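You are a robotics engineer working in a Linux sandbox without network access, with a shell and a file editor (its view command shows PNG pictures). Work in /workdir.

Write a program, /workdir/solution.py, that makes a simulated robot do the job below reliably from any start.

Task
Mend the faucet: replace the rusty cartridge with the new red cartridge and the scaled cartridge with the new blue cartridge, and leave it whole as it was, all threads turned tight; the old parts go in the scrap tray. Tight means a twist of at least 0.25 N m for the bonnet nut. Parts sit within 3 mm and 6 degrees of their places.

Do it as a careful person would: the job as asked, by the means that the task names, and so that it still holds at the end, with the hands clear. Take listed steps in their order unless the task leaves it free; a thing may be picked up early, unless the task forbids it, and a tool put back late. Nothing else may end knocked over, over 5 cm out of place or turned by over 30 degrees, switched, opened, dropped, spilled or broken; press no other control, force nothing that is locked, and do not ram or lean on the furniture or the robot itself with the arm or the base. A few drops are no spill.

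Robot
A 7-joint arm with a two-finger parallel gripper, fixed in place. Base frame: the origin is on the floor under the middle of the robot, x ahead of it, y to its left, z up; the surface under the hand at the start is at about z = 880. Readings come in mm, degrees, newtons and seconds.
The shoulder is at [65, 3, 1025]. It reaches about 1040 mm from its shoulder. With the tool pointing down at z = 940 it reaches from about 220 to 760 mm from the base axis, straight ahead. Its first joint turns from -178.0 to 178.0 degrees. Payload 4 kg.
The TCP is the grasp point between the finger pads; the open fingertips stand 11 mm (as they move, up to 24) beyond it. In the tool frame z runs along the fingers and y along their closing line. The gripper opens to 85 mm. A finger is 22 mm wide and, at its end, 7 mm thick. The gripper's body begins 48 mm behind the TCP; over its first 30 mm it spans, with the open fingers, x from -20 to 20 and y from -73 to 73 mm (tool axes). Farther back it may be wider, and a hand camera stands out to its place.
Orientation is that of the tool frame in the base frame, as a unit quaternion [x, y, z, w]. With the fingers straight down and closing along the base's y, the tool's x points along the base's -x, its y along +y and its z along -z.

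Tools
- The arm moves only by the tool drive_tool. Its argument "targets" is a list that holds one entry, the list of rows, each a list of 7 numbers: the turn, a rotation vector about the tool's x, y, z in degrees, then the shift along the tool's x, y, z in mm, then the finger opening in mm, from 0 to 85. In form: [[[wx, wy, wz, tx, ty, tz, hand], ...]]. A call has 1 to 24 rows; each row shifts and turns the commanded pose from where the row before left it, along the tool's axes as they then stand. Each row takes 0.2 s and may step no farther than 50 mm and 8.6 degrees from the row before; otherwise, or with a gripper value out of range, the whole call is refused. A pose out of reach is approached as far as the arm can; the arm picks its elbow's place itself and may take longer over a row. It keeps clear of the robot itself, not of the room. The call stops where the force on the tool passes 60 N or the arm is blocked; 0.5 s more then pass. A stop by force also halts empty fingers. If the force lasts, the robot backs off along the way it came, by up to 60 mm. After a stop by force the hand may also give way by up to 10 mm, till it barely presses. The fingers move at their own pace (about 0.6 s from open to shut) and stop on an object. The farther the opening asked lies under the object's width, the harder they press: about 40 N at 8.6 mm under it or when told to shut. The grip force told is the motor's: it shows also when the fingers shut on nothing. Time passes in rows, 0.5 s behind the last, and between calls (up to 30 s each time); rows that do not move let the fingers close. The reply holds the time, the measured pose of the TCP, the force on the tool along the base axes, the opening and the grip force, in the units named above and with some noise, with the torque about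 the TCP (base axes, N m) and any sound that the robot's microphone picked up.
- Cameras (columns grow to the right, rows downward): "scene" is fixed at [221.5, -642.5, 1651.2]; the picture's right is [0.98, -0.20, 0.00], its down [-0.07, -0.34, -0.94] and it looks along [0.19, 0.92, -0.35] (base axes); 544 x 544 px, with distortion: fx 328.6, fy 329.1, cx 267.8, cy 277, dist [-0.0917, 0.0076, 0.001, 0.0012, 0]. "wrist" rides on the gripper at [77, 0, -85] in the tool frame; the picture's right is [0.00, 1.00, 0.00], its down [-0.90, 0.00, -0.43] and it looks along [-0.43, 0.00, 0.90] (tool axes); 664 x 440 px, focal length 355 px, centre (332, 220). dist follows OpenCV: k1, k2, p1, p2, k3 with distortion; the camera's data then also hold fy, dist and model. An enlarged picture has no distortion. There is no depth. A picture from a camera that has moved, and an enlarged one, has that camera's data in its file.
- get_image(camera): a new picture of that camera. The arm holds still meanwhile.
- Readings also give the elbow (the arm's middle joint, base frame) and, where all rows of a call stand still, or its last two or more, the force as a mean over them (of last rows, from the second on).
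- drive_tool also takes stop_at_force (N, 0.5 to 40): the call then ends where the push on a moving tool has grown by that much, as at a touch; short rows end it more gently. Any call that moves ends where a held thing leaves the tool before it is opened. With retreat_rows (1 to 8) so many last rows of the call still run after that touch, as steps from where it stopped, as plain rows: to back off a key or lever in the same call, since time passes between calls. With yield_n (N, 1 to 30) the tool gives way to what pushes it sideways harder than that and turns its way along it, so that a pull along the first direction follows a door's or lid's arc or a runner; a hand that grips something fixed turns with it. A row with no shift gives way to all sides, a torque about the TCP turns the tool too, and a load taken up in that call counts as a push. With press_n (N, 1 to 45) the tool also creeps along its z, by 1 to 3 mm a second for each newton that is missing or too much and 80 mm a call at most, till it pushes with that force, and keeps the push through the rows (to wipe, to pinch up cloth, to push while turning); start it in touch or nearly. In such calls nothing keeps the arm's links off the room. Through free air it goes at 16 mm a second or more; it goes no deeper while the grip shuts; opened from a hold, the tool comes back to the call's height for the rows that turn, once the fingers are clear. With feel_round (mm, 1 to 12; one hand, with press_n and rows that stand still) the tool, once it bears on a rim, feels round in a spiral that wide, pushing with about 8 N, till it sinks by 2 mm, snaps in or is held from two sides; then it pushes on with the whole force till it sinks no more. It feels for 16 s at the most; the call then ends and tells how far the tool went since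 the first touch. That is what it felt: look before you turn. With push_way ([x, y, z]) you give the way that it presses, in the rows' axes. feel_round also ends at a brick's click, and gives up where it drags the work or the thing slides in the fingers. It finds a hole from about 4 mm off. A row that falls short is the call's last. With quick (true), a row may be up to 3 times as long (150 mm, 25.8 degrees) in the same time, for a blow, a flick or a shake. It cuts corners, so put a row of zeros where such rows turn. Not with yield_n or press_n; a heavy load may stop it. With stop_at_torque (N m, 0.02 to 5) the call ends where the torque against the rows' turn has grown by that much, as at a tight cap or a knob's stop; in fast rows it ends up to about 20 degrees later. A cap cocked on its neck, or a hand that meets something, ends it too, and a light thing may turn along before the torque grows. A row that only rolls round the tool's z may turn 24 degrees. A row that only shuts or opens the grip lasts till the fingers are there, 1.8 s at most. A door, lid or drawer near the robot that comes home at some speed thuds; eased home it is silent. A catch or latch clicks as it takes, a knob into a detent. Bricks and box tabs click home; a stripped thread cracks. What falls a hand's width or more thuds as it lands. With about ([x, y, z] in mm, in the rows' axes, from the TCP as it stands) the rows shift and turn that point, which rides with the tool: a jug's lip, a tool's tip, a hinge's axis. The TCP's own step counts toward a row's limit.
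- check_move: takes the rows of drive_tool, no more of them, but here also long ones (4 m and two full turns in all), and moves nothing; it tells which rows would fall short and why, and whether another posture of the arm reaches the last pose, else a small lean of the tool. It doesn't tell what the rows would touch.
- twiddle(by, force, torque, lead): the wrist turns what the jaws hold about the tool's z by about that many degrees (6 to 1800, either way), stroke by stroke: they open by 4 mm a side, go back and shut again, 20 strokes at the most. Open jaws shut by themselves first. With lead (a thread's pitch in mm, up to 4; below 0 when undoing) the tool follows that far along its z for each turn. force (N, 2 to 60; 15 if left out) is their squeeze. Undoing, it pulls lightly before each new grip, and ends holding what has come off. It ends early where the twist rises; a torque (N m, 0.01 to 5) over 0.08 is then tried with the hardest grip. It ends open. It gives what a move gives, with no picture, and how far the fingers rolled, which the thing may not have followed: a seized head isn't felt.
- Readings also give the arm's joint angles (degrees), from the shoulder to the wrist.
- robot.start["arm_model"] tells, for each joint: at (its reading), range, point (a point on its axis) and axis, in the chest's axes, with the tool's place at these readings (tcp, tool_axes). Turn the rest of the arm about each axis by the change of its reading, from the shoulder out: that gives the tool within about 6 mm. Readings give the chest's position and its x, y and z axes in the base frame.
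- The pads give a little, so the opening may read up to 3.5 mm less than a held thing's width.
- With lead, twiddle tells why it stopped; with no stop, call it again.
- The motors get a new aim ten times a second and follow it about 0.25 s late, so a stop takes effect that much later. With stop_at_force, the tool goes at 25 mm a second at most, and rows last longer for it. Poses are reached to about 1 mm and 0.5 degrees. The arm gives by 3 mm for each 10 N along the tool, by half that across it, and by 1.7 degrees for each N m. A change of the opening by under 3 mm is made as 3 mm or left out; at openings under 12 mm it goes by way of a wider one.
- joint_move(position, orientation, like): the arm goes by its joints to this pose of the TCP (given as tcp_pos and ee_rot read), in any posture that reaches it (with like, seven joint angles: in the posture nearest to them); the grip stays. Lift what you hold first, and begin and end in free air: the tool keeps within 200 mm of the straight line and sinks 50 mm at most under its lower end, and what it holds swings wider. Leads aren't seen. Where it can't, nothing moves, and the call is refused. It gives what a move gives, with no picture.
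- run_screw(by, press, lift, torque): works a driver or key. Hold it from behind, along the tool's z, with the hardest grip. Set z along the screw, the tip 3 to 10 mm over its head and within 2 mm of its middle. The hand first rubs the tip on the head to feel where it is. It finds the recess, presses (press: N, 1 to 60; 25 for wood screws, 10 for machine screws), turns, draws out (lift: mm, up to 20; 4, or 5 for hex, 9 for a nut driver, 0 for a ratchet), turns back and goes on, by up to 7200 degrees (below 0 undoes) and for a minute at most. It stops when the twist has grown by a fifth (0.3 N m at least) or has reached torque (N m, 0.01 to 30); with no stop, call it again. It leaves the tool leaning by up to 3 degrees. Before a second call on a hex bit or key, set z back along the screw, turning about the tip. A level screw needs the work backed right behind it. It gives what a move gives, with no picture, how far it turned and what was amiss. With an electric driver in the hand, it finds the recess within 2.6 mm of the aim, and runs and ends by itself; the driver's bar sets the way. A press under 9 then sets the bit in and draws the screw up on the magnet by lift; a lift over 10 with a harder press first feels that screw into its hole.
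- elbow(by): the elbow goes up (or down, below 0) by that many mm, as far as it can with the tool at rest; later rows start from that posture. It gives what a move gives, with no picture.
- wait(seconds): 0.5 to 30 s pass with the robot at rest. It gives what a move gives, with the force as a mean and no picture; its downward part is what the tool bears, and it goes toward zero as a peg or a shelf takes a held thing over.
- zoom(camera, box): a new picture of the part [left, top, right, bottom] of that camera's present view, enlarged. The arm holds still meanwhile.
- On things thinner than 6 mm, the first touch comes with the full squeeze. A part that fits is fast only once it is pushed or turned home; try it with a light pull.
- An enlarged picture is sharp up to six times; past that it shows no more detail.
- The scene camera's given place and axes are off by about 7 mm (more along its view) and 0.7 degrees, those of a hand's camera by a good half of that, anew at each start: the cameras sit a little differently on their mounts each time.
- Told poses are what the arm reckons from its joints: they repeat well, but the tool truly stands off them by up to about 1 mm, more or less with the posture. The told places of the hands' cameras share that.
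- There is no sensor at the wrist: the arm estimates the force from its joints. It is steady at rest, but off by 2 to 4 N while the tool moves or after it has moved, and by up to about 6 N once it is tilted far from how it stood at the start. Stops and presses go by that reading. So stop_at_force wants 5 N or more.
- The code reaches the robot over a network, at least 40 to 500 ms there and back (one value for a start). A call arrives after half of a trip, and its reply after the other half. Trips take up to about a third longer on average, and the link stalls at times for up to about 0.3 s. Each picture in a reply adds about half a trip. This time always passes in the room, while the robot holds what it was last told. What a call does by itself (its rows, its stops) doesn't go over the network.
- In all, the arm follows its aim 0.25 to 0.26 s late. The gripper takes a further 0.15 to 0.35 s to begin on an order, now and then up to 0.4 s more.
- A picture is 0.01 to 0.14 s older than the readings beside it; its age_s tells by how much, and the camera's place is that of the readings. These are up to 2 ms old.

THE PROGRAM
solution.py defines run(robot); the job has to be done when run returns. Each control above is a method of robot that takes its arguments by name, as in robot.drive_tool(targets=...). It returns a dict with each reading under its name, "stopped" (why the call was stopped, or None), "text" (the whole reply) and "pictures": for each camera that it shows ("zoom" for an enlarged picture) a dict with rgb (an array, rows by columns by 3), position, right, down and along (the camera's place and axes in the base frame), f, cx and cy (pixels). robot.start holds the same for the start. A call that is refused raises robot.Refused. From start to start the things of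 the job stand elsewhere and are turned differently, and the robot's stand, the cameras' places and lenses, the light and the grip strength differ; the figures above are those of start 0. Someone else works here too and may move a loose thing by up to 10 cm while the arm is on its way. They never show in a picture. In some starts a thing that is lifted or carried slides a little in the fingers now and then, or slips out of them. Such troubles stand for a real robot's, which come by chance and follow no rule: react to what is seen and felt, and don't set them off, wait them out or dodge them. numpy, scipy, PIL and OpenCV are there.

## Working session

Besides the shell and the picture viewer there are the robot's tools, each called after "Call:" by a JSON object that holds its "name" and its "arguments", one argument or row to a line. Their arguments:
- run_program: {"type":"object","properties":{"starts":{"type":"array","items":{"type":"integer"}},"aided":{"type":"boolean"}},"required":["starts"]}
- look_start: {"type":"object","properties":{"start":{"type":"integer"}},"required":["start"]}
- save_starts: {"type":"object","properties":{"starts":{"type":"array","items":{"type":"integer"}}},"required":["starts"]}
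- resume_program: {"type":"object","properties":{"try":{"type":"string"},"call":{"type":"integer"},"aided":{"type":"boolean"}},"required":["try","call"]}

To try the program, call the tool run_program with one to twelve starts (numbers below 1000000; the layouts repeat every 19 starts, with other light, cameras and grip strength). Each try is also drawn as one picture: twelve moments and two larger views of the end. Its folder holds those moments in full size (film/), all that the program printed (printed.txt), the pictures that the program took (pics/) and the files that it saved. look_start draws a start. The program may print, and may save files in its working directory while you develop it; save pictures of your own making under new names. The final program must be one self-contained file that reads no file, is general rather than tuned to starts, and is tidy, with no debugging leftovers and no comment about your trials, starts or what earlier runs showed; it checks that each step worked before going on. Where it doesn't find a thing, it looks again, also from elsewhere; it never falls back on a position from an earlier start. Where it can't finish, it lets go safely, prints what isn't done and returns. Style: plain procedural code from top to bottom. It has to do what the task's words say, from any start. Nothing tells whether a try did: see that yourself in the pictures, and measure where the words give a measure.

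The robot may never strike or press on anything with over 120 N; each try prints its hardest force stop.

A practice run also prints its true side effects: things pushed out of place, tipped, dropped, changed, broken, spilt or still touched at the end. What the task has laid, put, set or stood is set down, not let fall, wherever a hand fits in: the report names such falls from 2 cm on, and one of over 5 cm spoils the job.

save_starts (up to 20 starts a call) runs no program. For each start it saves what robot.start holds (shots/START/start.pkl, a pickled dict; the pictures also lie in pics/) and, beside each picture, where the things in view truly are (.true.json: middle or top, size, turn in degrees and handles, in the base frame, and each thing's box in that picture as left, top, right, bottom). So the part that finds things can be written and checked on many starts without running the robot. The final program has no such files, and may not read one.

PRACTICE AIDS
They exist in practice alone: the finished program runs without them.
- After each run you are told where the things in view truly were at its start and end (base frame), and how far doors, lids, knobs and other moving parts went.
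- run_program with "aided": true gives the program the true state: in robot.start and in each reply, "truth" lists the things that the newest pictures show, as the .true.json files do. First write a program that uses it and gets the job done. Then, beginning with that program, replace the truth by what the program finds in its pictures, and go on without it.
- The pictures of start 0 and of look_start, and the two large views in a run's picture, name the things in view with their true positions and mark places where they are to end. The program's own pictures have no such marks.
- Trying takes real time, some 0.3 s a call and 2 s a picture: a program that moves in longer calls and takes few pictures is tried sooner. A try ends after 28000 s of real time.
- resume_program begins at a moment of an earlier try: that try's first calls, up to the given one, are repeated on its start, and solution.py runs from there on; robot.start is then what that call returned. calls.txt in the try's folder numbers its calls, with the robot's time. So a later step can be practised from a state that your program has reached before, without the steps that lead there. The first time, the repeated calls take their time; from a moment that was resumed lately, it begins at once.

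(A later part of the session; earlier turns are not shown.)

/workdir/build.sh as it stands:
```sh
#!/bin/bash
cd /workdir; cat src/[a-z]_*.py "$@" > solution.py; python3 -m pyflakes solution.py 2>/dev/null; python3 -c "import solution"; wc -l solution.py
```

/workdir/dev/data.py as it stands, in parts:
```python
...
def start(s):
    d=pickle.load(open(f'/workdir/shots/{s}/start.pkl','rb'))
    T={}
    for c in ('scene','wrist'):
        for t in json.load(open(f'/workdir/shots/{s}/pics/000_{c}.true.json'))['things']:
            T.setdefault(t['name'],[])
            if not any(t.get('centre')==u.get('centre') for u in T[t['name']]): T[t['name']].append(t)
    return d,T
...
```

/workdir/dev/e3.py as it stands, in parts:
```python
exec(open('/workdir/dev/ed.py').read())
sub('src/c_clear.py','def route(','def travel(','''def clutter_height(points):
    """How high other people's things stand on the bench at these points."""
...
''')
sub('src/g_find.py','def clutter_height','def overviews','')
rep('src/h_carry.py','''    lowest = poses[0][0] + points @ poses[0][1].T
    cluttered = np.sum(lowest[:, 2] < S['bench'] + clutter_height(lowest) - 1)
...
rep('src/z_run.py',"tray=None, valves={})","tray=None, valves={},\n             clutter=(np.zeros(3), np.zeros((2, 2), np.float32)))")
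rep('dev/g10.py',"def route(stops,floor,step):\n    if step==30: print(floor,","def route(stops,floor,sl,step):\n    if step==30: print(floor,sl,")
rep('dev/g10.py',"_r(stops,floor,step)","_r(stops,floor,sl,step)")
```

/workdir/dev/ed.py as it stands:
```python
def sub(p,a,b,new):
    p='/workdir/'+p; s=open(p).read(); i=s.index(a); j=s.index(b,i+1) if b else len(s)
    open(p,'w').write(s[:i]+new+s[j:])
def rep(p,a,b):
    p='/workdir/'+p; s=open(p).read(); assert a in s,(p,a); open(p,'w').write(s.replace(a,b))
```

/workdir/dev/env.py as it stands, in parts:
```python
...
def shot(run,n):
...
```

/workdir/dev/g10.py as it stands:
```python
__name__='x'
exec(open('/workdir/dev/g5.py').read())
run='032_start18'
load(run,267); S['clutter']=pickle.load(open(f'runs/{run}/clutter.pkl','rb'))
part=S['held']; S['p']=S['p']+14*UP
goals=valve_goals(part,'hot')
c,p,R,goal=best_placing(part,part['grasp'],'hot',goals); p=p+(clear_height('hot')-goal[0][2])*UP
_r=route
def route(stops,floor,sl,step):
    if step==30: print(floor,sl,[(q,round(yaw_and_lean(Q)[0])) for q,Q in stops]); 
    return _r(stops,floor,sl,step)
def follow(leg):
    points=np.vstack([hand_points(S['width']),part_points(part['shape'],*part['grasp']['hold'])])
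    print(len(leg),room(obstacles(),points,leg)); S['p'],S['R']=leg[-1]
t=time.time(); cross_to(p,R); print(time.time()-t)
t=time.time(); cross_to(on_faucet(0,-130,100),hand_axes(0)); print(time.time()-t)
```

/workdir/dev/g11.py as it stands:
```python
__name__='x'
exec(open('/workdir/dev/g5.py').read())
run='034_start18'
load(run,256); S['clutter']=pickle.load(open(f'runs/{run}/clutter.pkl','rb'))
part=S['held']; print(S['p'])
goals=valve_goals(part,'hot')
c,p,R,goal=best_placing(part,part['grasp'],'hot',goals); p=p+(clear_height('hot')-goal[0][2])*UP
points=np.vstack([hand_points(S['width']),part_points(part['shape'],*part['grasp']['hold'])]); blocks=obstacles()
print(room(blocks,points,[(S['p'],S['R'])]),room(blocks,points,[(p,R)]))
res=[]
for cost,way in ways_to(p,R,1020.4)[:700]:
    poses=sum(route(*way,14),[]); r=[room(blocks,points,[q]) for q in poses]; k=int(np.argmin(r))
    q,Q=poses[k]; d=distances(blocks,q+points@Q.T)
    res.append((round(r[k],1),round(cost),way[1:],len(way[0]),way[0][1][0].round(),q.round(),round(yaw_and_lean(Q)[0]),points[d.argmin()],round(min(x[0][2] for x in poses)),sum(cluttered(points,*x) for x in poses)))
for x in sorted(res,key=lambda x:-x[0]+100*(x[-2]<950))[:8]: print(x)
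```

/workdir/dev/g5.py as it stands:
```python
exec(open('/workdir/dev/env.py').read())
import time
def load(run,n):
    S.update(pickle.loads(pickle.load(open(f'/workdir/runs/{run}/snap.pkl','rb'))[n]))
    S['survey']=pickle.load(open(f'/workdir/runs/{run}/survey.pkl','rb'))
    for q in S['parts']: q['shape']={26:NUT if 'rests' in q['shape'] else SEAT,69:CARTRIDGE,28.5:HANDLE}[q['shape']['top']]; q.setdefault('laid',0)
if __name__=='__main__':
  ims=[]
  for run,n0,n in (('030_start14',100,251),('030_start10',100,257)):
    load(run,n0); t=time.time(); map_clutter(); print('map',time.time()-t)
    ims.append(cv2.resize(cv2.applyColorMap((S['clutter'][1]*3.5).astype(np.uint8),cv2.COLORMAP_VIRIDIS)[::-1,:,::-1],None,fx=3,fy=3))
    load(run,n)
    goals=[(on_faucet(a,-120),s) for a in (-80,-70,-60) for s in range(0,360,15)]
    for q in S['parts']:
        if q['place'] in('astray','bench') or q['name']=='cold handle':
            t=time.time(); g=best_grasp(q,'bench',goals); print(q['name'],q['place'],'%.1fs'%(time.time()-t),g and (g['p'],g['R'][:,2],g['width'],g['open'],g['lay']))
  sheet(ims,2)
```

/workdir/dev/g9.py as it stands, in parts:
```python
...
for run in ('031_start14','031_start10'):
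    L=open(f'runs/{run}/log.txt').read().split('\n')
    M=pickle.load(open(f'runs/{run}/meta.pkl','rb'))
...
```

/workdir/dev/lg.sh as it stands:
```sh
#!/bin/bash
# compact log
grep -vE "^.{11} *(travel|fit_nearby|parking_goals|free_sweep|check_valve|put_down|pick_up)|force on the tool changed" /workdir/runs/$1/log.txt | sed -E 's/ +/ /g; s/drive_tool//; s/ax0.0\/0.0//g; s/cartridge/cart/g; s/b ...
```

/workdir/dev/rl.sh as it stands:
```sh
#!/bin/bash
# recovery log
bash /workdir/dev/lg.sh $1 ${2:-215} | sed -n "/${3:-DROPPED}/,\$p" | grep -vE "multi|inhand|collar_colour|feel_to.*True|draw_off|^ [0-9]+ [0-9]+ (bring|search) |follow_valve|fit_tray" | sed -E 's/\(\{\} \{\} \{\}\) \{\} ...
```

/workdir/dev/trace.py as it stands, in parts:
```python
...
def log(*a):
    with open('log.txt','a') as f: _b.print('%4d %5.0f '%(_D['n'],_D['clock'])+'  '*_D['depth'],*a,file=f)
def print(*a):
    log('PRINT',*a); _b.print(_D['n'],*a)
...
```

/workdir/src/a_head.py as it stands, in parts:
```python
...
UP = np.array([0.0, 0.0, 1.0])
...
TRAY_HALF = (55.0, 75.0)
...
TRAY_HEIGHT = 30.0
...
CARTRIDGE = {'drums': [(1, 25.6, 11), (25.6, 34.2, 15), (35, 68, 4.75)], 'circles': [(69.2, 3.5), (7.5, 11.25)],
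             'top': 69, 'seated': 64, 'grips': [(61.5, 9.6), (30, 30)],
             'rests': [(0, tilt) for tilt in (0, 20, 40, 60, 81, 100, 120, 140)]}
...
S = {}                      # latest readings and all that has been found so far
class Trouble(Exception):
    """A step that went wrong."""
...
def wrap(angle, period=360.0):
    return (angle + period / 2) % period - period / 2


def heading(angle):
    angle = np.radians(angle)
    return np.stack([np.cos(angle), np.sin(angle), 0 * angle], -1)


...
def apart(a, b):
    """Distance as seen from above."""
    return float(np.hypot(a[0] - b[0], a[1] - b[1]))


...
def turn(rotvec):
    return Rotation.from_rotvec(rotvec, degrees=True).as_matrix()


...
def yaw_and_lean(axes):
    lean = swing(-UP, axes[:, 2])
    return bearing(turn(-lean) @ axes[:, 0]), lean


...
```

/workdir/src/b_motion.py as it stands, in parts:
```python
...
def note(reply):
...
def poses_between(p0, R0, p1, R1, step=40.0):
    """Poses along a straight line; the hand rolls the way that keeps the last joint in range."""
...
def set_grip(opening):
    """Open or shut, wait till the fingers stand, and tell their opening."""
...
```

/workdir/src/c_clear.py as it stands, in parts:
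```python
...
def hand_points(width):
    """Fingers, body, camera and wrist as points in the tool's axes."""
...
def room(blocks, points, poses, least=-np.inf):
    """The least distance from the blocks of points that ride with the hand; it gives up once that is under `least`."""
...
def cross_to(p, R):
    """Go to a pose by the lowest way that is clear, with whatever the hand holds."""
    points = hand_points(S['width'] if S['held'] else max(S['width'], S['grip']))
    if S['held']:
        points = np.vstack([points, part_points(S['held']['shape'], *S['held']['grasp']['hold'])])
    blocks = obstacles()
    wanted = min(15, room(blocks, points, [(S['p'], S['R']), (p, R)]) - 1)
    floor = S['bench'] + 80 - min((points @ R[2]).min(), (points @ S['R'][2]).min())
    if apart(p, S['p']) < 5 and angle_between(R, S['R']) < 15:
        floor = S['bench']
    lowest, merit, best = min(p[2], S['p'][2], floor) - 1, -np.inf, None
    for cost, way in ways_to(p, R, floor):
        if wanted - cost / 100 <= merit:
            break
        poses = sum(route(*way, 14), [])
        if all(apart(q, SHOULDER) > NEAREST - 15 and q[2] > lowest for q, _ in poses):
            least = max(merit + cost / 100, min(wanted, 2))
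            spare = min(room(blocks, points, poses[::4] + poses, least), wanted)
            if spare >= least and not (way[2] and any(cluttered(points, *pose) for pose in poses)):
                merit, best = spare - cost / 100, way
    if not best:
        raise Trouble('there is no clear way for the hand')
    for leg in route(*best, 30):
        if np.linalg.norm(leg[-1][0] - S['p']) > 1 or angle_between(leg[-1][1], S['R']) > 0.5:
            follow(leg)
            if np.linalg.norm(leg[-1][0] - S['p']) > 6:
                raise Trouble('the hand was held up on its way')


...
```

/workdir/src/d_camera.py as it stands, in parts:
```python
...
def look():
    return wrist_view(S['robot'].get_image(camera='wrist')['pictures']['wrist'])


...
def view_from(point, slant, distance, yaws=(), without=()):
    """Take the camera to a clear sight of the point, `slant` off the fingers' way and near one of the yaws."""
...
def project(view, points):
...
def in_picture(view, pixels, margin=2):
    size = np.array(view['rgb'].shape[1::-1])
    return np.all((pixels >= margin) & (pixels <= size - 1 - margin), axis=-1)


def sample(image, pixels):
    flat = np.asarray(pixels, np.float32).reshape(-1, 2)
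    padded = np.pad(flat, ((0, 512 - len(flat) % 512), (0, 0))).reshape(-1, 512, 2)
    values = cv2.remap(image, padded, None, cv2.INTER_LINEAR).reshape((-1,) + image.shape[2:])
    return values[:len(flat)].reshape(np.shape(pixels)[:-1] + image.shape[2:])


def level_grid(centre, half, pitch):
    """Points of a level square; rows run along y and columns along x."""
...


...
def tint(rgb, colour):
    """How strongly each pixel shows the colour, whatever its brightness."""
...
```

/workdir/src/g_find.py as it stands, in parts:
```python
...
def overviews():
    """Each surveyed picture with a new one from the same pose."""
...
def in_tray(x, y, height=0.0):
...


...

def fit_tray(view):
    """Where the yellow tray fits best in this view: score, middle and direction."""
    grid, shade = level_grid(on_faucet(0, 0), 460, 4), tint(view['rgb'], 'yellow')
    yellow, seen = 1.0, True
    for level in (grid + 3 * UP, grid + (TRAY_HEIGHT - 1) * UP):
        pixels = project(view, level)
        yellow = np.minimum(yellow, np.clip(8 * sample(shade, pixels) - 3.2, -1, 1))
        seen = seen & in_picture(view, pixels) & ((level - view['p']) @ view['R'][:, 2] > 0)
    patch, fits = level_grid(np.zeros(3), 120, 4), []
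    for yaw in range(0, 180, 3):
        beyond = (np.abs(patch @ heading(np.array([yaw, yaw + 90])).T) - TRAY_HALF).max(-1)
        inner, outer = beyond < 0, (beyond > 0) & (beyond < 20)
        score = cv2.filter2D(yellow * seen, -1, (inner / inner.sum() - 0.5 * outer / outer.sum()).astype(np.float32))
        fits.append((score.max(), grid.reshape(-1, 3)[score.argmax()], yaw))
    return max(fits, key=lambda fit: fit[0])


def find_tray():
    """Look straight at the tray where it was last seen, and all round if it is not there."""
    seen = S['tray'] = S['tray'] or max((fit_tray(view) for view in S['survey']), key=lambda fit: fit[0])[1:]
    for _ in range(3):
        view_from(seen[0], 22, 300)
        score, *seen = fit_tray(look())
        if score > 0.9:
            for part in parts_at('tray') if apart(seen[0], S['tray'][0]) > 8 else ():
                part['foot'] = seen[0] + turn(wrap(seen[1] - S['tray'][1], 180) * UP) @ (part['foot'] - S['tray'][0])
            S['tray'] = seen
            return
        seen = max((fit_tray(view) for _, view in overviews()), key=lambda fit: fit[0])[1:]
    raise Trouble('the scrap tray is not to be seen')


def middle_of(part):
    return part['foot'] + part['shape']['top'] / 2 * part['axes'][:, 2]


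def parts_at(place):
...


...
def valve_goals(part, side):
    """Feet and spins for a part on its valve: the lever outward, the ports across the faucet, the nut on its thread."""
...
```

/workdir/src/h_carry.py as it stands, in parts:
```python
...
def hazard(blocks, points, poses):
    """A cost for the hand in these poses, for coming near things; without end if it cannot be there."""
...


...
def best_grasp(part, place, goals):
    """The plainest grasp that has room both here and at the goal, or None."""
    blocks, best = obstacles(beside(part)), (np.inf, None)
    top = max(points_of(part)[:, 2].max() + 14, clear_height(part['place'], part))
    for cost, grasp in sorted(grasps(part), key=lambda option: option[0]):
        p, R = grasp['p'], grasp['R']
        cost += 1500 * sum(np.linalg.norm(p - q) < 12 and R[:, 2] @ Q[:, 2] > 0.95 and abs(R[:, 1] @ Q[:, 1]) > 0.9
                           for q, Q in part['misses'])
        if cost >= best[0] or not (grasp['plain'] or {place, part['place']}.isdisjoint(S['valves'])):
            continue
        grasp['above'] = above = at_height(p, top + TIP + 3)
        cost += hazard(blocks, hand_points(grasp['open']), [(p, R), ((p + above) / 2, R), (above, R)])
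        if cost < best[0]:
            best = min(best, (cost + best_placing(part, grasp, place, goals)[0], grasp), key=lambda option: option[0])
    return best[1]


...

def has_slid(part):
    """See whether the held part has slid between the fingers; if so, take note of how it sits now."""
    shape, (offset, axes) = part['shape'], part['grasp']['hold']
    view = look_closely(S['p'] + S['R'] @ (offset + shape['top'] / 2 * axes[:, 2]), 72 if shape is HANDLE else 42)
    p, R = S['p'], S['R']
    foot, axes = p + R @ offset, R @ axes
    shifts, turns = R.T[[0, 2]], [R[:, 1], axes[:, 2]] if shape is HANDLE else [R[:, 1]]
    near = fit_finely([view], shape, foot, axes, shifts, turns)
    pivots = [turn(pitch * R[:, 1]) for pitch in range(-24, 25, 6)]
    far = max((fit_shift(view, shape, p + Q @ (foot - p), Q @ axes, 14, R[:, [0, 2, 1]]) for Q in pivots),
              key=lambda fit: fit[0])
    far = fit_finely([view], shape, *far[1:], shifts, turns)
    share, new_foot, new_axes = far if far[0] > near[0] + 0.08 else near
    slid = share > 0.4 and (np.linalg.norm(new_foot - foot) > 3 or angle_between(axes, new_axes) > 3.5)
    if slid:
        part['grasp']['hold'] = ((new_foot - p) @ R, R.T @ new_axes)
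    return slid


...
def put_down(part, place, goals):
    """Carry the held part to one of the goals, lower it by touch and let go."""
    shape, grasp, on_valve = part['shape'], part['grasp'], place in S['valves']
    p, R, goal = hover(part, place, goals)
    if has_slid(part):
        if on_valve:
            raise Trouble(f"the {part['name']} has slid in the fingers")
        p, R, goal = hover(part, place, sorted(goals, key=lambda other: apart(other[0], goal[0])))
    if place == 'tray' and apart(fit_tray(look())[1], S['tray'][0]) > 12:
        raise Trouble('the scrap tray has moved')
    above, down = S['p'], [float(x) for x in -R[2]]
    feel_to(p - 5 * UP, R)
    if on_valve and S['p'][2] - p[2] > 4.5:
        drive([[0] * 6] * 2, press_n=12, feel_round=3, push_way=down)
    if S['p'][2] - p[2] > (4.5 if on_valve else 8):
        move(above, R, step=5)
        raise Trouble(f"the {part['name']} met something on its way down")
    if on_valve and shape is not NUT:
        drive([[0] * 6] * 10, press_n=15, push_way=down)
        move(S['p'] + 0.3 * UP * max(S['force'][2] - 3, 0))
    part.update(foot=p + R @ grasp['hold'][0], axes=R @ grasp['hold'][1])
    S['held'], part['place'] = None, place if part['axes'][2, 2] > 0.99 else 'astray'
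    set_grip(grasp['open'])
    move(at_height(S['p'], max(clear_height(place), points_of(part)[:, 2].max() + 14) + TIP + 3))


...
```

```bash
cd /workdir; cat > dev/e4.py <<'E'
exec(open('/workdir/dev/ed.py').read())
sub('src/g_find.py','def find_tray','def middle_of','''def tray_has_moved(view):
    """Whether this view shows bench where the tray was, or the tray where it was not. The dark hand tells nothing."""
    x, y, _ = level_grid(np.zeros(3), 120, 5).reshape(-1, 3).T
    beyond = np.maximum(np.abs(x) - TRAY_HALF[0], np.abs(y) - TRAY_HALF[1])
    pixels = project(view, in_tray(x[:, None], y[:, None], TRAY_HEIGHT / 2))
    rgb = sample(view['rgb'], pixels)
    yellow, telling = tint(rgb, 'yellow') > 0.4, in_picture(view, pixels) & (rgb.max(-1) > 100)
    wrong = np.where(yellow, beyond > 16, beyond < -12)
    return np.sum(wrong & telling) > 0.25 * np.sum(yellow & telling)


def find_tray():
    """Look straight at the tray where it was last seen, and all round if it is not there."""
    seen = S['tray'] = S['tray'] or max((fit_tray(view) for view in S['survey']), key=lambda fit: fit[0])[1:]
    for _ in range(3):
        view_from(seen[0], 22, 300)
        score, *seen = fit_tray(look())
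        if score > 0.85:
            for part in parts_at('tray') if apart(seen[0], S['tray'][0]) > 8 else ():
                part['foot'] = seen[0] + turn(wrap(seen[1] - S['tray'][1], 180) * UP) @ (part['foot'] - S['tray'][0])
            S['tray'] = seen
            return
        seen = max((fit_tray(view) for _, view in overviews()), key=lambda fit: fit[0])[1:]
    raise Trouble('the scrap tray is not to be seen')


''')
rep('src/h_carry.py',"apart(fit_tray(look())[1], S['tray'][0]) > 12:","tray_has_moved(look()):")
E
python3 dev/e4.py; cat > dev/g12.py <<'E'
__name__='x'
exec(open('/workdir/dev/g5.py').read())
src=open('/workdir/src/g_find.py').read(); a=src.index('def tray_has_moved'); b=src.index('def find_tray')
exec(src[a:b].replace('> 0.25 * np.sum','/ np.sum'))
for run in sorted(glob.glob('/workdir/runs/034*')):
    run=run.split('/')[-1]; L=open(f'runs/{run}/log.txt').read().split('\n')
    ns=[int(l.split()[0]) for k,l in enumerate(L) if 'fit_tray' in l and 'has_slid' in L[k-1]][:2]
    for n in ns:
        load(run,n-1); v,m=shot(run,n); T=S['tray']; out=[tray_has_moved(v)]
        for d in (30,60):
            for a in (0,90,180,270):
                S['tray']=[T[0]+d*heading(T[1]+a),T[1]]; out.append(tray_has_moved(v))
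        print(run,n,np.array(out))
E
python3 dev/g12.py; grep -h "fit_tray" runs/034*/log.txt | awk '{print $6}' | tr -d '(' | sort -n | awk '{printf "%.2f ",$1}'; echo; sed -i 's/load(run,256)/load(run,255); S["p"]=np.array([496.5,445.5,955.7])/' dev/g11.py; python3 dev/g11.py | sed 's/np.float64//g; s/array//g; s/np.int64//'
```

```text
034_start0 239 [0.   0.24 0.07 0.19 0.03 0.65 0.2  0.62 0.3 ]
034_start0 601 [0.11 0.29 0.13 0.41 0.17 0.65 0.37 0.93 0.3 ]
034_start11 224 [0.03 0.27 0.1  0.24 0.09 0.68 0.37 0.63 0.22]
034_start11 578 [0.21 0.56 0.38 0.3  0.35 1.08 0.62 0.77 0.6 ]
034_start13 239 [0.05 0.24 0.21 0.17 0.21 0.67 0.45 0.62 0.52]
034_start13 592 [0.1  0.34 0.25 0.25 0.2  0.75 0.52 0.57 0.43]
034_start16 242 [0.04 0.22 0.1  0.33 0.16 0.68 0.26 0.64 0.38]
034_start16 587 [0.09 0.24 0.31 0.3  0.19 0.61 0.58 0.65 0.4 ]
034_start17 225 [0.01 0.22 0.07 0.27 0.13 0.71 0.22 0.62 0.38]
034_start17 581 [0.06 0.38 0.16 0.32 0.23 0.79 0.43 0.65 0.59]
034_start18 224 [0.02 0.31 0.14 0.22 0.1  0.72 0.3  0.65 0.25]
034_start9 228 [0.04 0.25 0.19 0.17 0.11 0.54 0.49 0.6  0.23]
034_start9 579 [0.15 0.32 0.33 0.4  0.28 0.76 0.68 0.79 0.62]
0.16 0.21 0.21 0.21 0.21 0.21 0.21 0.21 0.21 0.22 0.22 0.22 0.22 0.22 0.22 0.22 0.22 0.22 0.23 0.23 0.23 0.23 0.24 0.25 0.25 0.32 0.41 0.42 0.42 0.42 0.42 0.42 0.42 0.42 0.42 0.42 0.42 0.43 0.46 0.63 0.69 0.78 0.90 0.94 0.98 1.00 1.02 1.02 1.02 1.02 1.03 1.03 1.03 1.03 1.03 1.03 1.03 1.03 1.04 1.04 1.05 1.06 1.06 1.06 1.06 1.07 1.09 1.10 1.12 1.14 1.16 1.17 1.18 1.18 1.20 1.22 1.26 1.26 1.26 1.27 1.28 1.29 1.30 1.32 1.38 1.39 1.39 1.39 1.40 1.40 1.40 1.40 1.40 1.40 1.40 1.41 1.41 1.41 1.41 1.43 1.43 1.43 
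[496.5 445.5 955.7]
7.507869720458984 15.0
(1.9, 60, (1020.4, False), 3, ([ 539.,  445., 1001.]), ([ 496.,  446., 1020.]), 114, ([-19.  , -29.27, -14.06]), 969, (0))
(1.9, 105, (1050.4, False), 3, ([ 539.,  445., 1001.]), ([ 496.,  446., 1020.]), 114, ([-19.  , -29.27, -14.06]), 969, (0))
(1.9, 134, (1020.4, False), 3, ([ 479.,  505., 1001.]), ([ 496.,  446., 1020.]), 114, ([-19.  , -29.27, -14.06]), 969, (246))
(1.9, 150, (1080.4, False), 3, ([ 539.,  445., 1001.]), ([ 496.,  446., 1020.]), 114, ([-19.  , -29.27, -14.06]), 969, (0))
(1.9, 179, (1050.4, False), 3, ([ 479.,  505., 1001.]), ([ 496.,  446., 1020.]), 114, ([-19.  , -29.27, -14.06]), 969, (246))
(1.9, 195, (1110.4, False), 3, ([ 539.,  445., 1001.]), ([ 496.,  446., 1020.]), 114, ([-19.  , -29.27, -14.06]), 969, (0))
(1.9, 224, (1080.4, False), 3, ([ 479.,  505., 1001.]), ([ 496.,  446., 1020.]), 114, ([-19.  , -29.27, -14.06]), 969, (246))
(1.9, 240, (1140.4, False), 3, ([ 539.,  445., 1001.]), ([ 496.,  446., 1020.]), 114, ([-19.  , -29.27, -14.06]), 969, (0))
```

```bash
cd /workdir; cat > dev/e5.py <<'E'
exec(open('/workdir/dev/ed.py').read())
rep('src/g_find.py','> 0.25 * np.sum(yellow','> 0.4 * np.sum(yellow')
rep('src/c_clear.py','''            least = max(merit + cost / 100, min(wanted, 2))''','''            least = max(merit + cost / 100, min(wanted, 0) - 3)''')
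rep('src/c_clear.py','''                merit, best = spare - cost / 100, way
''','''                merit, best = spare - cost / 100, way
                care = {'stop_at_force': 12} if spare < 2 else {}
''')
rep('src/c_clear.py','follow(leg)','follow(leg, **care)')
rep('src/c_clear.py','''    """Go to a pose by the lowest way that is clear, with whatever the hand holds."""''','''    """Go to a pose by the lowest way that is clear, with whatever the hand holds; by feel if it is tight."""''')
rep('src/h_carry.py','''        cost += hazard(blocks, hand_points(grasp['open']), [(p, R), ((p + above) / 2, R), (above, R)])
''','''        cost += hazard(blocks, hand_points(grasp['open']), [(p, R), ((p + above) / 2, R), (above, R)])
        cost += 100 * np.clip(10 - room(blocks, hand_points(grasp['width']), [(p + 80 * UP, R)]), 0, 15)
''')
rep('dev/g10.py',"def follow(leg):","def follow(leg,**k):")
E
python3 dev/e5.py; ./build.sh dev/trace.py; cat >> dev/g10.py <<'E'
load(run,255); part=S['valves']['hot']['new']; S['valves']={k:{kk:([q for q in S['parts'] if q['name']==vv['name']][0] if isinstance(vv,dict) else vv) for kk,vv in v.items()} for k,v in S['valves'].items()}
part=S['valves']['hot']['new']; part['axes']=turn(64*UP)
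g=best_grasp(part,'hot',valve_goals(part,'hot')); print(g['p'],g['R'][:,2],yaw_and_lean(g['R'])[0])
E
python3 dev/g10.py
```

```text
1785 solution.py
1020.4003149678623 False [(array([496.1, 446.1, 955.4]), 114), (array([ 538.85,  445.56, 1000.4 ]), 37), (array([ 581.6 ,  325.02, 1045.4 ]), -40)]
3 2.635862350463867
22 4.528980255126953
0.9911034107208252
1021.4023797014632 False [(array([ 581.6 ,  325.02, 1045.4 ]), -40), (array([ 526.8 ,  255.  , 1010.21]), -19), (array([479.83, 194.99, 980.05]), 0)]
7 6.1663818359375
2 0.5720057487487793
0.03180551528930664
[496.46 445.87 941.55] [ 0.08 -0.19 -0.98] 114.0
```

```bash
cd /workdir; cat > dev/y3.py <<'E'

_rng=[None]; _plan={'at':None}; _done=set()
_bring=bring
def bring(part,place):
    _plan['want']=_rng[0].random()<(0.35 if part['shape'] is CARTRIDGE else 0.55) and not(place=='tray' and part['place']=='tray')
    return _bring(part,place)
_follow=follow
def follow(poses,**o):
    if S['held'] and _plan.get('want') and not o and apart(poses[-1][0],S['p'])>40:
        _plan['want']=False; part=S['held']
        rows,p,R=[],S['p'],S['R']
        for goal in poses:
            for q,Q in poses_between(p,R,*goal,step=45.0):
                rows.append([*map(float,Rotation.from_matrix(R.T@Q).as_rotvec(degrees=True)),*map(float,R.T@(q-p)),0.0]); p,R=q,Q
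        k=int(_rng[0].integers(0,max(min(len(rows),20)-1,1))); rows=(rows+[[0.0]*7]*3)[:k+3]
        rows=[r[:6]+[float(S['width']+12)*(i>=k)] for i,r in enumerate(rows)]
        note(S['robot'].drive_tool(targets=[rows])); log('DROPPED',part['name'],S['p'],k)
        set_grip(0)
        log('NOT DROPPED?')
    return _follow(poses,**o)
_mend=mend
def mend(side):
    if side==_plan['side']:
        _mend(side); log('SIDE DONE'); raise Trouble('side done')
_r3=_run
def _run(robot):
    _rng[0]=np.random.default_rng(int(abs(robot.start['tcp_pos'][0]*10+robot.start['joint angles'][0]*1000))+SEED)
    _plan['side']=['hot','cold'][int(_rng[0].integers(2))]
    _r3(robot)
_id=identify
_cnt=[0]
def identify(part,spot):
    _cnt[0]+=1
    if _cnt[0]>35: raise RuntimeError('dev limit')
    return _id(part,spot)
def list_undone(): pass
SEED=1
E
./build.sh dev/trace.py dev/y3.py
```

```text
1822 solution.py
```

Call:
{"name": "run_program", "arguments": {
  "starts": [1,2,3,18],
  "aided": true
}}

```text
start 1: the program ran to its end; ended at 1575 s after 849 calls; force stops 0; side effects: none; picture: runs/035_start1/film.png
truly, at the start (base frame, mm): red cartridge middle [114.0, -248.0, 915.0], turned 133.0 degrees; blue cartridge middle [177.0, -234.0, 915.0], turned -42.0 degrees; bonnet nut middle [175.0, -532.0, 970.0], turned 90.0 degrees; hot lever handle middle [175.0, -553.0, 1009.0], turned 90.0 degrees; bonnet nut middle [175.0, -328.0, 970.0], turned 90.0 degrees; cold lever handle middle [175.0, -307.0, 1009.0], turned 90.0 degrees; faucet scrap top [101.0, -642.0, 884.0], turned 89.0 degrees; faucet stand middle [190.0, -430.0, 985.0], turned 90.0 degrees
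truly, at the end (base frame, mm): red cartridge middle [114.0, -248.0, 915.0], turned 133.0 degrees; blue cartridge middle [175.0, -329.0, 979.0], turned -90.0 degrees; bonnet nut middle [175.0, -532.0, 970.0], turned 90.0 degrees; hot lever handle middle [175.0, -553.0, 1009.0], turned 90.0 degrees; bonnet nut middle [175.0, -328.0, 970.0], turned 51.0 degrees; cold lever handle middle [-240.0, -254.0, 891.0], turned 40.0 degrees; scaled cartridge middle [67.0, -624.0, 919.0], turned 80.0 degrees; faucet scrap top [101.0, -642.0, 884.0], turned 89.0 degrees; copper pipe piece middle [-121.0, -310.0, 887.0], turned -5.0 degrees; copper pipe piece middle [-102.0, -377.0, 887.0], turned 4.0 degrees; tool battery middle [-125.0, -545.0, 910.0], turned -107.0 degrees
truly, parts that move: drain drawer slides from 0 (shut) to 344 (open) mm: 0 at the start, 0 to 0 on the way, 0 at the end; tape drawer slides from 0 (shut) to 344 (open) mm: 0 at the start, 0 to 0 on the way, 0 at the end
237 Trying again: the cold bonnet nut slipped out of the fingers.
439 Trying again: the cold bonnet nut slipped out of the fingers.
617 Trying again: the cold handle slipped out of the fingers.
657 Trying again: the hand was held up on its way.
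658 Trying again: the hand was held up on its way.
693 Trying again: the hand was held up on its way.
694 Trying again: the hand was held up on its way.
732 Trying again: the hand was held up on its way.
733 Trying again: the hand was held up on its way.
770 Trying again: the hand was held up on its way.
771 Trying again: the hand was held up on its way.
810 Trying again: the hand was held up on its way.
811 Trying again: the hand was held up on its way.
848 Trying again: the hand was held up on its way.
848 Not finished: the cold handle could not be brought to its place.

start 2: the program ran to its end; ended at 2092 s after 1155 calls; force stops 0; side effects: copper piece was pushed out of place; picture: runs/035_start2/film.png
truly, at the start (base frame, mm): red cartridge middle [385.0, 50.0, 915.0], turned -107.0 degrees; blue cartridge middle [270.0, -53.0, 915.0], turned -120.0 degrees; bonnet nut middle [570.0, -181.0, 970.0], turned 135.0 degrees; hot lever handle middle [586.0, -197.0, 1009.0], turned 135.0 degrees; bonnet nut middle [427.0, -38.0, 970.0], turned 135.0 degrees; cold lever handle middle [411.0, -22.0, 1009.0], turned 135.0 degrees; faucet scrap top [665.0, -318.0, 884.0], turned 149.0 degrees; faucet stand middle [509.0, -99.0, 985.0], turned 135.0 degrees; copper pipe piece middle [266.0, -267.0, 887.0], turned 49.0 degrees; copper pipe piece middle [203.0, -232.0, 887.0], turned 38.0 degrees
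truly, at the end (base frame, mm): red cartridge middle [385.0, 50.0, 915.0], turned -107.0 degrees; blue cartridge middle [426.0, -37.0, 979.0], turned -45.0 degrees; bonnet nut middle [570.0, -181.0, 970.0], turned 136.0 degrees; hot lever handle middle [586.0, -197.0, 1009.0], turned 135.0 degrees; bonnet nut middle [426.0, -38.0, 970.0], turned 149.0 degrees; scaled cartridge middle [648.0, -349.0, 919.0], turned -42.0 degrees; faucet scrap top [665.0, -318.0, 884.0], turned 149.0 degrees; faucet stand middle [509.0, -99.0, 985.0], turned 135.0 degrees; scrap tray middle [665.0, -318.0, 895.0], turned 149.0 degrees; drain drawer middle [587.0, -197.0, 761.0], slid to 0.0 (shut 0.0, open 344.0); copper pipe piece middle [267.0, -268.0, 887.0], turned 49.0 degrees
truly, parts that move: drain drawer slides from 0 (shut) to 344 (open) mm: 0 at the start, 0 to 0 on the way, 0 at the end; rear elbows drawer slides from 0 (shut) to 221 (open) mm: 0 at the start, 0 to 0 on the way, 0 at the end; tape drawer slides from 0 (shut) to 344 (open) mm: 0 at the start, 0 to 0 on the way, 0 at the end
126 Trying again: the cold handle slipped out of the fingers.
158 Trying again: the cold handle has moved.
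225 Trying again: the cold handle slipped out of the fingers.
262 Trying again: the fingers met something on their way round the cold handle.
279 Trying again: the fingers met something on their way round the cold handle.
529 Trying again: the scaled cartridge slipped out of the fingers.
610 Trying again: the hand was held up on its way.
803 Trying again: the cold handle slipped out of the fingers.
844 Trying again: the hand has no room to take the cold handle.
852 Trying again: the hand has no room to take the cold handle.
900 Trying again: the hand has no room to take the cold handle.
945 Trying again: the hand has no room to take the cold handle.
991 Trying again: the hand has no room to take the cold handle.
1056 Trying again: the hand has no room to take the cold handle.
1100 Trying again: the hand has no room to take the cold handle.
1114 Trying again: the hand has no room to take the cold handle.
1126 Trying again: the cold handle has moved.
CRASH *a,**k)
           ~^^^^^^^^
  File "solution.py", line 1184, in search
    if identify(part, spot):
       ~~~~~~~~^^^^^^^^^^^^
  File "solution.py", line 1819, in identify
    if _cnt[0]>35: raise RuntimeError('dev limit')
                   ^^^^^^^^^^^^^^^^^^^^^^^^^^^^^^^
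RuntimeError: dev limit

start 3: the program ran to its end; ended at 598 s after 273 calls; force stops 0; side effects: none; picture: runs/035_start3/film.png
truly, at the start (base frame, mm): red cartridge middle [261.0, 75.0, 915.0], turned -14.0 degrees; blue cartridge middle [241.0, 140.0, 915.0], turned -11.0 degrees; bonnet nut middle [582.0, 25.0, 970.0], turned -180.0 degrees; hot lever handle middle [603.0, 25.0, 1009.0], turned -180.0 degrees; bonnet nut middle [378.0, 25.0, 970.0], turned -180.0 degrees; cold lever handle middle [357.0, 25.0, 1009.0], turned -180.0 degrees; rusty cartridge middle [582.0, 25.0, 979.0], turned -180.0 degrees; faucet scrap top [718.0, -30.0, 884.0], turned 155.0 degrees; faucet stand middle [480.0, 40.0, 985.0], turned -180.0 degrees; copper pipe piece middle [427.0, -250.0, 887.0], turned 94.0 degrees; copper pipe piece middle [358.0, -270.0, 887.0], turned 83.0 degrees; scrap tray middle [718.0, -30.0, 895.0], turned 155.0 degrees; drain drawer middle [604.0, 26.0, 761.0], slid to 0.0 (shut 0.0, open 344.0)
truly, at the end (base frame, mm): red cartridge middle [261.0, 75.0, 915.0], turned -14.0 degrees; blue cartridge middle [241.0, 140.0, 915.0], turned -11.0 degrees; bonnet nut middle [582.0, 25.0, 970.0], turned -180.0 degrees; hot lever handle middle [603.0, 25.0, 1009.0], turned 180.0 degrees; bonnet nut middle [378.0, 25.0, 970.0], turned -180.0 degrees; cold lever handle middle [575.0, -72.0, 894.0], turned 106.0 degrees; scaled cartridge middle [378.0, 25.0, 979.0], turned -180.0 degrees; faucet scrap top [718.0, -30.0, 884.0], turned 155.0 degrees; faucet stand middle [480.0, 40.0, 985.0], turned 180.0 degrees; scrap tray middle [718.0, -30.0, 895.0], turned 155.0 degrees; tool battery middle [595.0, -275.0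, 910.0], turned -17.0 degrees; copper pipe piece middle [427.0, -250.0, 887.0], turned 94.0 degrees; copper pipe piece middle [358.0, -270.0, 887.0], turned 83.0 degrees; copper coupling middle [796.0, -175.0, 896.0], turned 25.0 degrees; tool battery middle [720.0, -300.0, 910.0], turned 9.0 degrees
truly, parts that move: drain drawer slides from 0 (shut) to 344 (open) mm: 0 at the start, 0 to 0 on the way, 0 at the end
117 Trying again: the cold handle slipped out of the fingers.
148 Trying again: the hand has no room to take the cold handle.
160 Trying again: the hand has no room to take the cold handle.
172 Trying again: the hand has no room to take the cold handle.
184 Trying again: the hand has no room to take the cold handle.
197 Trying again: the hand has no room to take the cold handle.
208 Trying again: the hand has no room to take the cold handle.
220 Trying again: the hand has no room to take the cold handle.
233 Trying again: the hand has no room to take the cold handle.
245 Trying again: the hand has no room to take the cold handle.
259 Trying again: the hand has no room to take the cold handle.
272 Trying again: the hand has no room to take the cold handle.
272 Not finished: the cold handle could not be brought to its place.

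start 18: the program ran to its end; ended at 1867 s after 1121 calls; force stops 0; side effects: faucet new1 was dropped, not set down; faucet nut1 was dropped, not set down; faucet old1 was dropped, not set down; faucet handle1 was dropped, not set down; picture: runs/035_start18/film.png
truly, at the start (base frame, mm): red cartridge middle [497.0, 446.0, 915.0], turned -26.0 degrees; blue cartridge middle [506.0, 204.0, 915.0], turned -36.0 degrees; bonnet nut middle [582.0, 325.0, 970.0], turned -180.0 degrees; hot lever handle middle [603.0, 325.0, 1009.0], turned -180.0 degrees; bonnet nut middle [378.0, 325.0, 970.0], turned -180.0 degrees; cold lever handle middle [357.0, 325.0, 1009.0], turned -180.0 degrees; faucet scrap top [733.0, 319.0, 884.0], turned 153.0 degrees
truly, at the end (base frame, mm): red cartridge middle [497.0, 446.0, 915.0], turned -26.0 degrees; bonnet nut middle [582.0, 325.0, 970.0], turned -180.0 degrees; hot lever handle middle [603.0, 325.0, 1009.0], turned 180.0 degrees; bonnet nut middle [378.0, 325.0, 970.0], turned 78.0 degrees; cold lever handle middle [357.0, 325.0, 1009.0], turned 179.0 degrees; scaled cartridge middle [700.0, 294.0, 919.0], turned 25.0 degrees; faucet scrap top [733.0, 319.0, 884.0], turned 153.0 degrees; faucet stand middle [480.0, 340.0, 985.0], turned 180.0 degrees; copper pipe piece middle [417.0, 51.0, 887.0], turned 93.0 degrees; copper pipe piece middle [358.0, 30.0, 887.0], turned 83.0 degrees; tool battery middle [596.0, 25.0, 910.0], turned -17.0 degrees; drain drawer middle [604.0, 326.0, 761.0], slid to 0.0 (shut 0.0, open 344.0); scrap tray middle [733.0, 319.0, 895.0], turned 153.0 degrees
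truly, parts that move: drain drawer slides from 0 (shut) to 344 (open) mm: 0 at the start, 0 to 0 on the way, 0 at the end; tape drawer slides from 0 (shut) to 344 (open) mm: 0 at the start, 0 to 0 on the way, 0 at the end
107 Trying again: the cold handle slipped out of the fingers.
225 Trying again: the cold bonnet nut slipped out of the fingers.
291 Trying again: the cold bonnet nut has moved.
307 Trying again: the cold bonnet nut has moved.
322 Trying again: the cold bonnet nut has moved.
337 Trying again: the cold bonnet nut has moved.
366 Trying again: the hand was held up on its way.
373 Trying again: the hand was held up on its way.
376 Trying again: the cold bonnet nut slipped out of the fingers.
426 Trying again: the hand was held up on its way.
466 Trying again: the scaled cartridge slipped out of the fingers.
618 Trying again: the blue cartridge slipped out of the fingers.
662 Trying again: the hand was held up on its way.
854 Trying again: the cold handle slipped out of the fingers.
928 Trying again: the cold handle did not come along.
952 Trying again: the cold handle did not come along.
973 Trying again: the fingers met something on their way round the cold handle.
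1034 Trying again: the cold handle did not come along.
1120 Not finished: side done.
```

```bash
cd /workdir; bash dev/rl.sh 035_start3 190 | grep -v "!!" | head -9; echo; bash dev/rl.sh 035_start1 190 "DROPPED cold handle" | grep -v "!! [sipb]" | head -14; echo; bash dev/rl.sh 035_start2 190 | grep -vE "!! [sipbc]|has_slid|sight.*\(|> +\{|changed_spots" | head -24
```

```text
 116 198 DROPPED cold handle [ 379.8 -95. 1074.6] 5
 117 200 PRINT Trying again: the cold handle slipped out of the fingers.
 134 227 changed_spots cold handle -> ((1.2081184 [579.79 -94.63 897.95]) (0.13411763 [364.79 -49.63 897.95])) 1.21[580. -95. 898.] 0.13[365. -50. 898.] 
 144 248 fit_anyhow  -> (0.43 [581.9 -92.83 909.87] ax106.6/4.5) mid [581.4 -91.82 895.67] z [-0.03 0.07 -1. ] x [-0.29 0.96 0.08] cpu7.3
 144 248 identify cold handle [579.79 -94.63 897.95] -> True astray T[575.0, -72.0, 894.0] yaw106.0 tilt180 z[880.0, 908.0] cpu7.6
 148 266 best_grasp cold handle -> None None 
 148 266 PRINT Trying again: the hand has no room to take the cold handle.
 157 285 fit_anyhow  -> (0.50 [581.28 -93.04 908.91] ax106.9/1.2) mid [581.06 -92.84 894.66] z [-0.02 0.01 -1. ] x [-0.29 0.96 0.02] cpu8.1
 157 285 identify cold handle [581.4 -91.82 895.67] -> True astray T[575.0, -72.0, 894.0] yaw106.0 tilt180 z[880.0, 908.0] cpu8.3

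 616 1042 DROPPED cold handle [ 175.7 -327.2 1074.7] 4
 617 1043 !! travel Trouble('the cold handle slipped out of the fingers')
 617 1043 PRINT Trying again: the cold handle slipped out of the fingers.
 634 1069 changed_spots cold handle -> [5] 0.57[-240. -280. 898.] 0.26[ 80. -595. 898.] 0.24[ 35. -615. 898.] 0.15[ 185. -260. 898.] 0.15[ 210. -315. 956.] 
 642 1086 fit_anyhow  -> (0.35 [ 180.61 -351.21 992.88] ax-83.4/83.7) mid 
 642 1086 identify cold handle [ 175.2 -328.47 1019.8 ] -> False lost T[-240.0, -254.0, 891.0] yaw40.0 tilt90 z[871.0, 911.0] cpu52.5
 653 1138 fit_anyhow  -> (0.53 [-246.97 -279.66 894.45] ax38.7/89.7) mid [-255.89 -268.55 894.37] z [-0.63 0.78 -0.01] x [ 0.76 0.61 -0.21] cpu7
 653 1138 identify cold handle [-239.84 -279.98 897.8 ] -> True astray T[-240.0, -254.0, 891.0] yaw40.0 tilt90 z[871.0, 911.0] cpu8.0
 656 1151 best_grasp cold handle -> {} p [-249.99 -241.06 896.22] z [ 0.25 -0.32 -0.91] yaw -51 w 71.9/85 lay True 
 657 1155 !! travel Trouble('the hand was held up on its way')
 657 1155 PRINT Trying again: the hand was held up on its way.
 658 1160 !! travel Trouble('the hand was held up on its way')
 658 1160 PRINT Trying again: the hand was held up on its way.
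 674 1185 changed_spots cold handle -> [6] 0.57[-240. -280. 898.] 0.27[ 85. -595. 898.] 0.26[ 40. -605. 898.] 0.24[ 175. -230. 898.] 0.22[ 145. -295. 956.] 0.13[ 215. -315. 956.] 

 125 169 DROPPED cold handle [ 381.2 -83.7 1073.9] 1
 126 170 !! travel Trouble('the cold handle slipped out of the fingers')
 126 170 PRINT Trying again: the cold handle slipped out of the fingers.
 151 209 fit_anyhow  -> (0.47 [ 198.48 -281.42 909.39] ax107.8/9.6) mid [ 196.21 -280.74 895.34] z [-0.16 0.05 -0.99] x [-0.3 0.95 0.1 ] cpu7.9
 151 209 identify cold handle [ 203.73 -269.5 898.1 ] -> True astray T[191.0, -259.0, 900.0] yaw105.0 tilt167 z[878.0, 923.0] cpu8.3
 158 228 sight cold handle 6 -> None T[191.0, -259.0, 900.0] yaw105.0 tilt167 z[878.0, 923.0] 
 158 228 PRINT Trying again: the cold handle has moved.
 167 243 fit_anyhow  -> (0.50 [ 198.7 -282.73 910.58] ax104.8/17.1) mid [ 196.8 -279. 896.96] z [-0.13 0.26 -0.96] x [-0.25 0.93 0.29] cpu7.7
 167 243 identify cold handle [ 196.21 -280.74 895.34] -> True astray T[191.0, -259.0, 900.0] yaw105.0 tilt167 z[878.0, 923.0] cpu7.9
 198 299 feel_to [ 373.09 -256.85 894.04] ax-154.1/51.2 -> False at [ 372.9 -256.4 901. ] F [-1. 1.7 -1.4] 
 208 313 fit_anyhow  -> (0.59 [ 360.8 -244.36 894.51] ax-57.7/88.6) mid [ 372.86 -236.78 894.85] z [0.85 0.53 0.02] x [ 0.53 -0.83 -0.15] cpu8.1
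 208 313 identify cold handle [ 366.17 -229.97 894.55] -> True astray T[384.0, -255.0, 891.0] yaw-58.0 tilt90 z[871.0, 911.0] cpu8.3
 225 347 !! travel Trouble('the cold handle slipped out of the fingers')
 225 347 PRINT Trying again: the cold handle slipped out of the fingers.
 252 387 fit_anyhow  -> (0.56 [ 304.92 -133.31 894.89] ax173.3/89.0) mid [ 306.53 -119.16 895.14] z [0.11 0.99 0.02] x [-0.98 0.11 -0.16] cpu7.8
 252 387 identify cold handle [ 308.73 -119.5 898.1 ] -> True astray T[285.0, -117.0, 891.0] yaw173.0 tilt90 z[871.0, 911.0] cpu8.4
 261 410 feel_to [286.79 -99.04 899.64] ax83.5/48.0 -> False at [286.6 -99.5 921.1] F [ 1.1 0.8 -2.1] 
 262 411 PRINT Trying again: the fingers met something on their way round the cold handle.
 271 427 fit_anyhow  -> (0.61 [ 304.93 -133.47 895.17] ax173.7/89.7) mid [ 306.51 -119.31 895.09] z [ 0.11 0.99 -0.01] x [-0.98 0.11 -0.17] cpu8
 271 427 identify cold handle [ 306.53 -119.16 895.14] -> True astray T[285.0, -117.0, 891.0] yaw173.0 tilt90 z[871.0, 911.0] cpu8.6
 278 446 feel_to [286.73 -99.25 899.27] ax83.6/48.0 -> False at [287. -99.1 921.3] F [-0.2 1.1 -3. ] 
 279 447 PRINT Trying again: the fingers met something on their way round the cold handle.
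 289 464 fit_anyhow  -> (0.61 [ 304.89 -133.55 895.41] ax173.8/89.5) mid [ 306.45 -119.39 895.3 ] z [ 0.11 0.99 -0.01] x [-0.98 0.11 -0.18] cpu7
 289 464 identify cold handle [ 306.51 -119.31 895.09] -> True astray T[285.0, -117.0, 891.0] yaw173.0 tilt90 z[871.0, 911.0] cpu7.6
```

```bash
cd /workdir; cat > dev/held.sh <<'E'
#!/bin/bash
# lines before a 'held up'
grep -B2 -E "!! travel Trouble\('the hand was held" /workdir/runs/$1/log.txt | grep -v "^--" | sed -E 's/ +/ /g; s/drive_tool//; s/clock.*//' | cut -c1-${2:-200}
E
bash dev/held.sh 035_start1 | head -6; echo; bash dev/held.sh 035_start2; echo; bash dev/held.sh 035_start18; echo; grep -h -A3 "^ *657 " runs/035_start1/calls.txt | cut -c1-200 | head -3; sed -n 657p runs/035_start1/calls.txt | cut -c1-300; bash dev/rl.sh 035_start18 180 "DROPPED cold nut" | grep -vE "!! [sipbc]|changed_spots" | sed -n 4,24p
```

```text
 656 1151 best_grasp cold handle bench [220] -> {} p [-249.99 -241.06 896.22] z [ 0.25 -0.32 -0.91] yaw -51 w 71.9/85 lay True 
 656 1151 pick_up cold handle {}
 657 1155 !! travel Trouble('the hand was held up on its way')
 657 1155 !! pick_up Trouble('the hand was held up on its way')
 657 1155 PRINT Trying again: the hand was held up on its way.
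 658 1160 !! travel Trouble('the hand was held up on its way')

 609 939 >  {} stop: [] [ 474.3 -256.1 991.9] F [ 0.5 1.2 -2.2] Tz -0.1 w 29.3 
 610 940 >  {} stop: [] [ 474.3 -256.4 989.2] F [ 0.9 1.6 -2. ] Tz -0.05 w 29.3 
 610 940 !! travel Trouble('the hand was held up on its way')

 362 601 put_down cold bonnet nut bench [288]
 366 609 >  {} stop: [] [367.6 204.8 937.6] F [ 3.7 -2.5 -1.4] Tz 0.35 w 42.0 
 366 609 !! travel Trouble('the hand was held up on its way')
 370 616 put_down cold bonnet nut bench [288]
 373 624 >  {} stop: [] [356.7 205.1 939.9] F [ 4.1 -2. -1.7] Tz 0.24 w 42.0 
 373 624 !! travel Trouble('the hand was held up on its way')
 423 709 put_down cold bonnet nut bench [288]
 426 717 >  {} stop: [] [495.2 105.2 948.8] F [ 3. -3.3 0.5] Tz 0.37 w 41.5 
 426 717 !! travel Trouble('the hand was held up on its way')
 661 1084 >  {} stop: [] [ 520.4 203.6 1021.7] F [-1.5 0.2 -2.5] Tz -0.22 w 9.2 
 662 1085 >  {} stop: [] [ 520.9 203.4 1019.8] F [-0.7 0.7 -3. ] Tz -0.09 w 9.2 
 662 1085 !! travel Trouble('the hand was held up on its way')

657 1155.4 s drive_tool
658 1159.7 s drive_tool
659 1160.8 s drive_tool
657 1155.4 s drive_tool
 250 390 fit_anyhow  -> (0.61 [387.83 213.37 907.25] ax60.1/0.1) mid [387.84 213.4 894.25] z [ 0. 0. -1.] x [0.5 0.87 0. ] cpu4.3
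 250 390 identify cold nut [389.65 214.92 898.35] -> True astray T[388.0, 214.0, 893.0] yaw81.0 tilt180 z[880.0, 906.0] cpu4.6
 252 399 best_grasp cold nut -> {} p [387.34 210.48 904.42] z [ 0.13 0.73 -0.67] yaw 80 w 42.8/60 lay True 
 255 403 sight cold nut 6 -> ([387.68 213.46 907.25] ax60.1/0.1) T[388.0, 214.0, 893.0] yaw81.0 tilt180 z[880.0, 906.0] 
 271 428 has_slid cold nut -> False hold [ 4.7 -0.02 0.2 ] pitch -47.8 | p [370.12 205.04 919.16] ax-179.7/42.2 T[381.0, 205.0, 915.0] yaw-80.0 tilt90 z[893.0, 937.0] 
 273 431 feel_to [369.79 204.79 899.68] ax-179.7/42.2 -> False at [369.9 204.4 905.4] F [ 3.5 -2.6 1.6] 
 285 452 fit_anyhow  -> (0.55 [367.74 207.22 901.79] ax0.4/88.1) mid [380.74 207.23 902.21] z [1. 0. 0.03] x [ 0.03 0. -1. ] cpu4.2
 285 452 identify cold nut [379.45 204.76 901.38] -> True astray T[381.0, 208.0, 902.0] yaw-90.0 tilt90 z[877.0, 926.0] cpu4.4
 288 460 best_grasp cold nut -> {} p [392.23 207.25 904.93] z [-0.59 -0. -0.81] yaw -180 w 42.8/60 lay False 
 291 466 sight cold nut 6 -> None T[381.0, 208.0, 902.0] yaw-90.0 tilt90 z[877.0, 926.0] 
 291 466 PRINT Trying again: the cold nut has moved.
 302 484 fit_anyhow  -> (0.53 [367.94 207.3 902.03] ax1.4/88.6) mid [380.94 207.35 902.36] z [1. 0. 0.03] x [ 0.03 0. -1. ] cpu4.2
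 302 484 identify cold nut [380.74 207.23 902.21] -> True astray T[381.0, 208.0, 902.0] yaw-90.0 tilt90 z[877.0, 926.0] cpu4.4
 304 491 best_grasp cold nut -> {} p [392.44 207.4 905.16] z [-0.59 -0. -0.81] yaw -180 w 42.8/60 lay False 
 307 496 sight cold nut 6 -> None T[381.0, 208.0, 902.0] yaw-90.0 tilt90 z[877.0, 926.0] 
 307 496 PRINT Trying again: the cold nut has moved.
 317 514 fit_anyhow  -> (0.56 [367.81 207.3 901.93] ax-4.0/88.1) mid [380.8 207.29 902.37] z [ 1. -0. 0.03] x [ 0.03 -0. -1. ] cpu4.5
 317 514 identify cold nut [380.94 207.35 902.36] -> True astray T[381.0, 208.0, 902.0] yaw-90.0 tilt90 z[877.0, 926.0] cpu4.7
 319 520 best_grasp cold nut -> {} p [392.3 207.28 905.07] z [-0.59 0. -0.81] yaw 180 w 42.8/60 lay False 
 322 526 sight cold nut 6 -> None T[381.0, 208.0, 902.0] yaw-90.0 tilt90 z[877.0, 926.0] 
 322 526 PRINT Trying again: the cold nut has moved.
```

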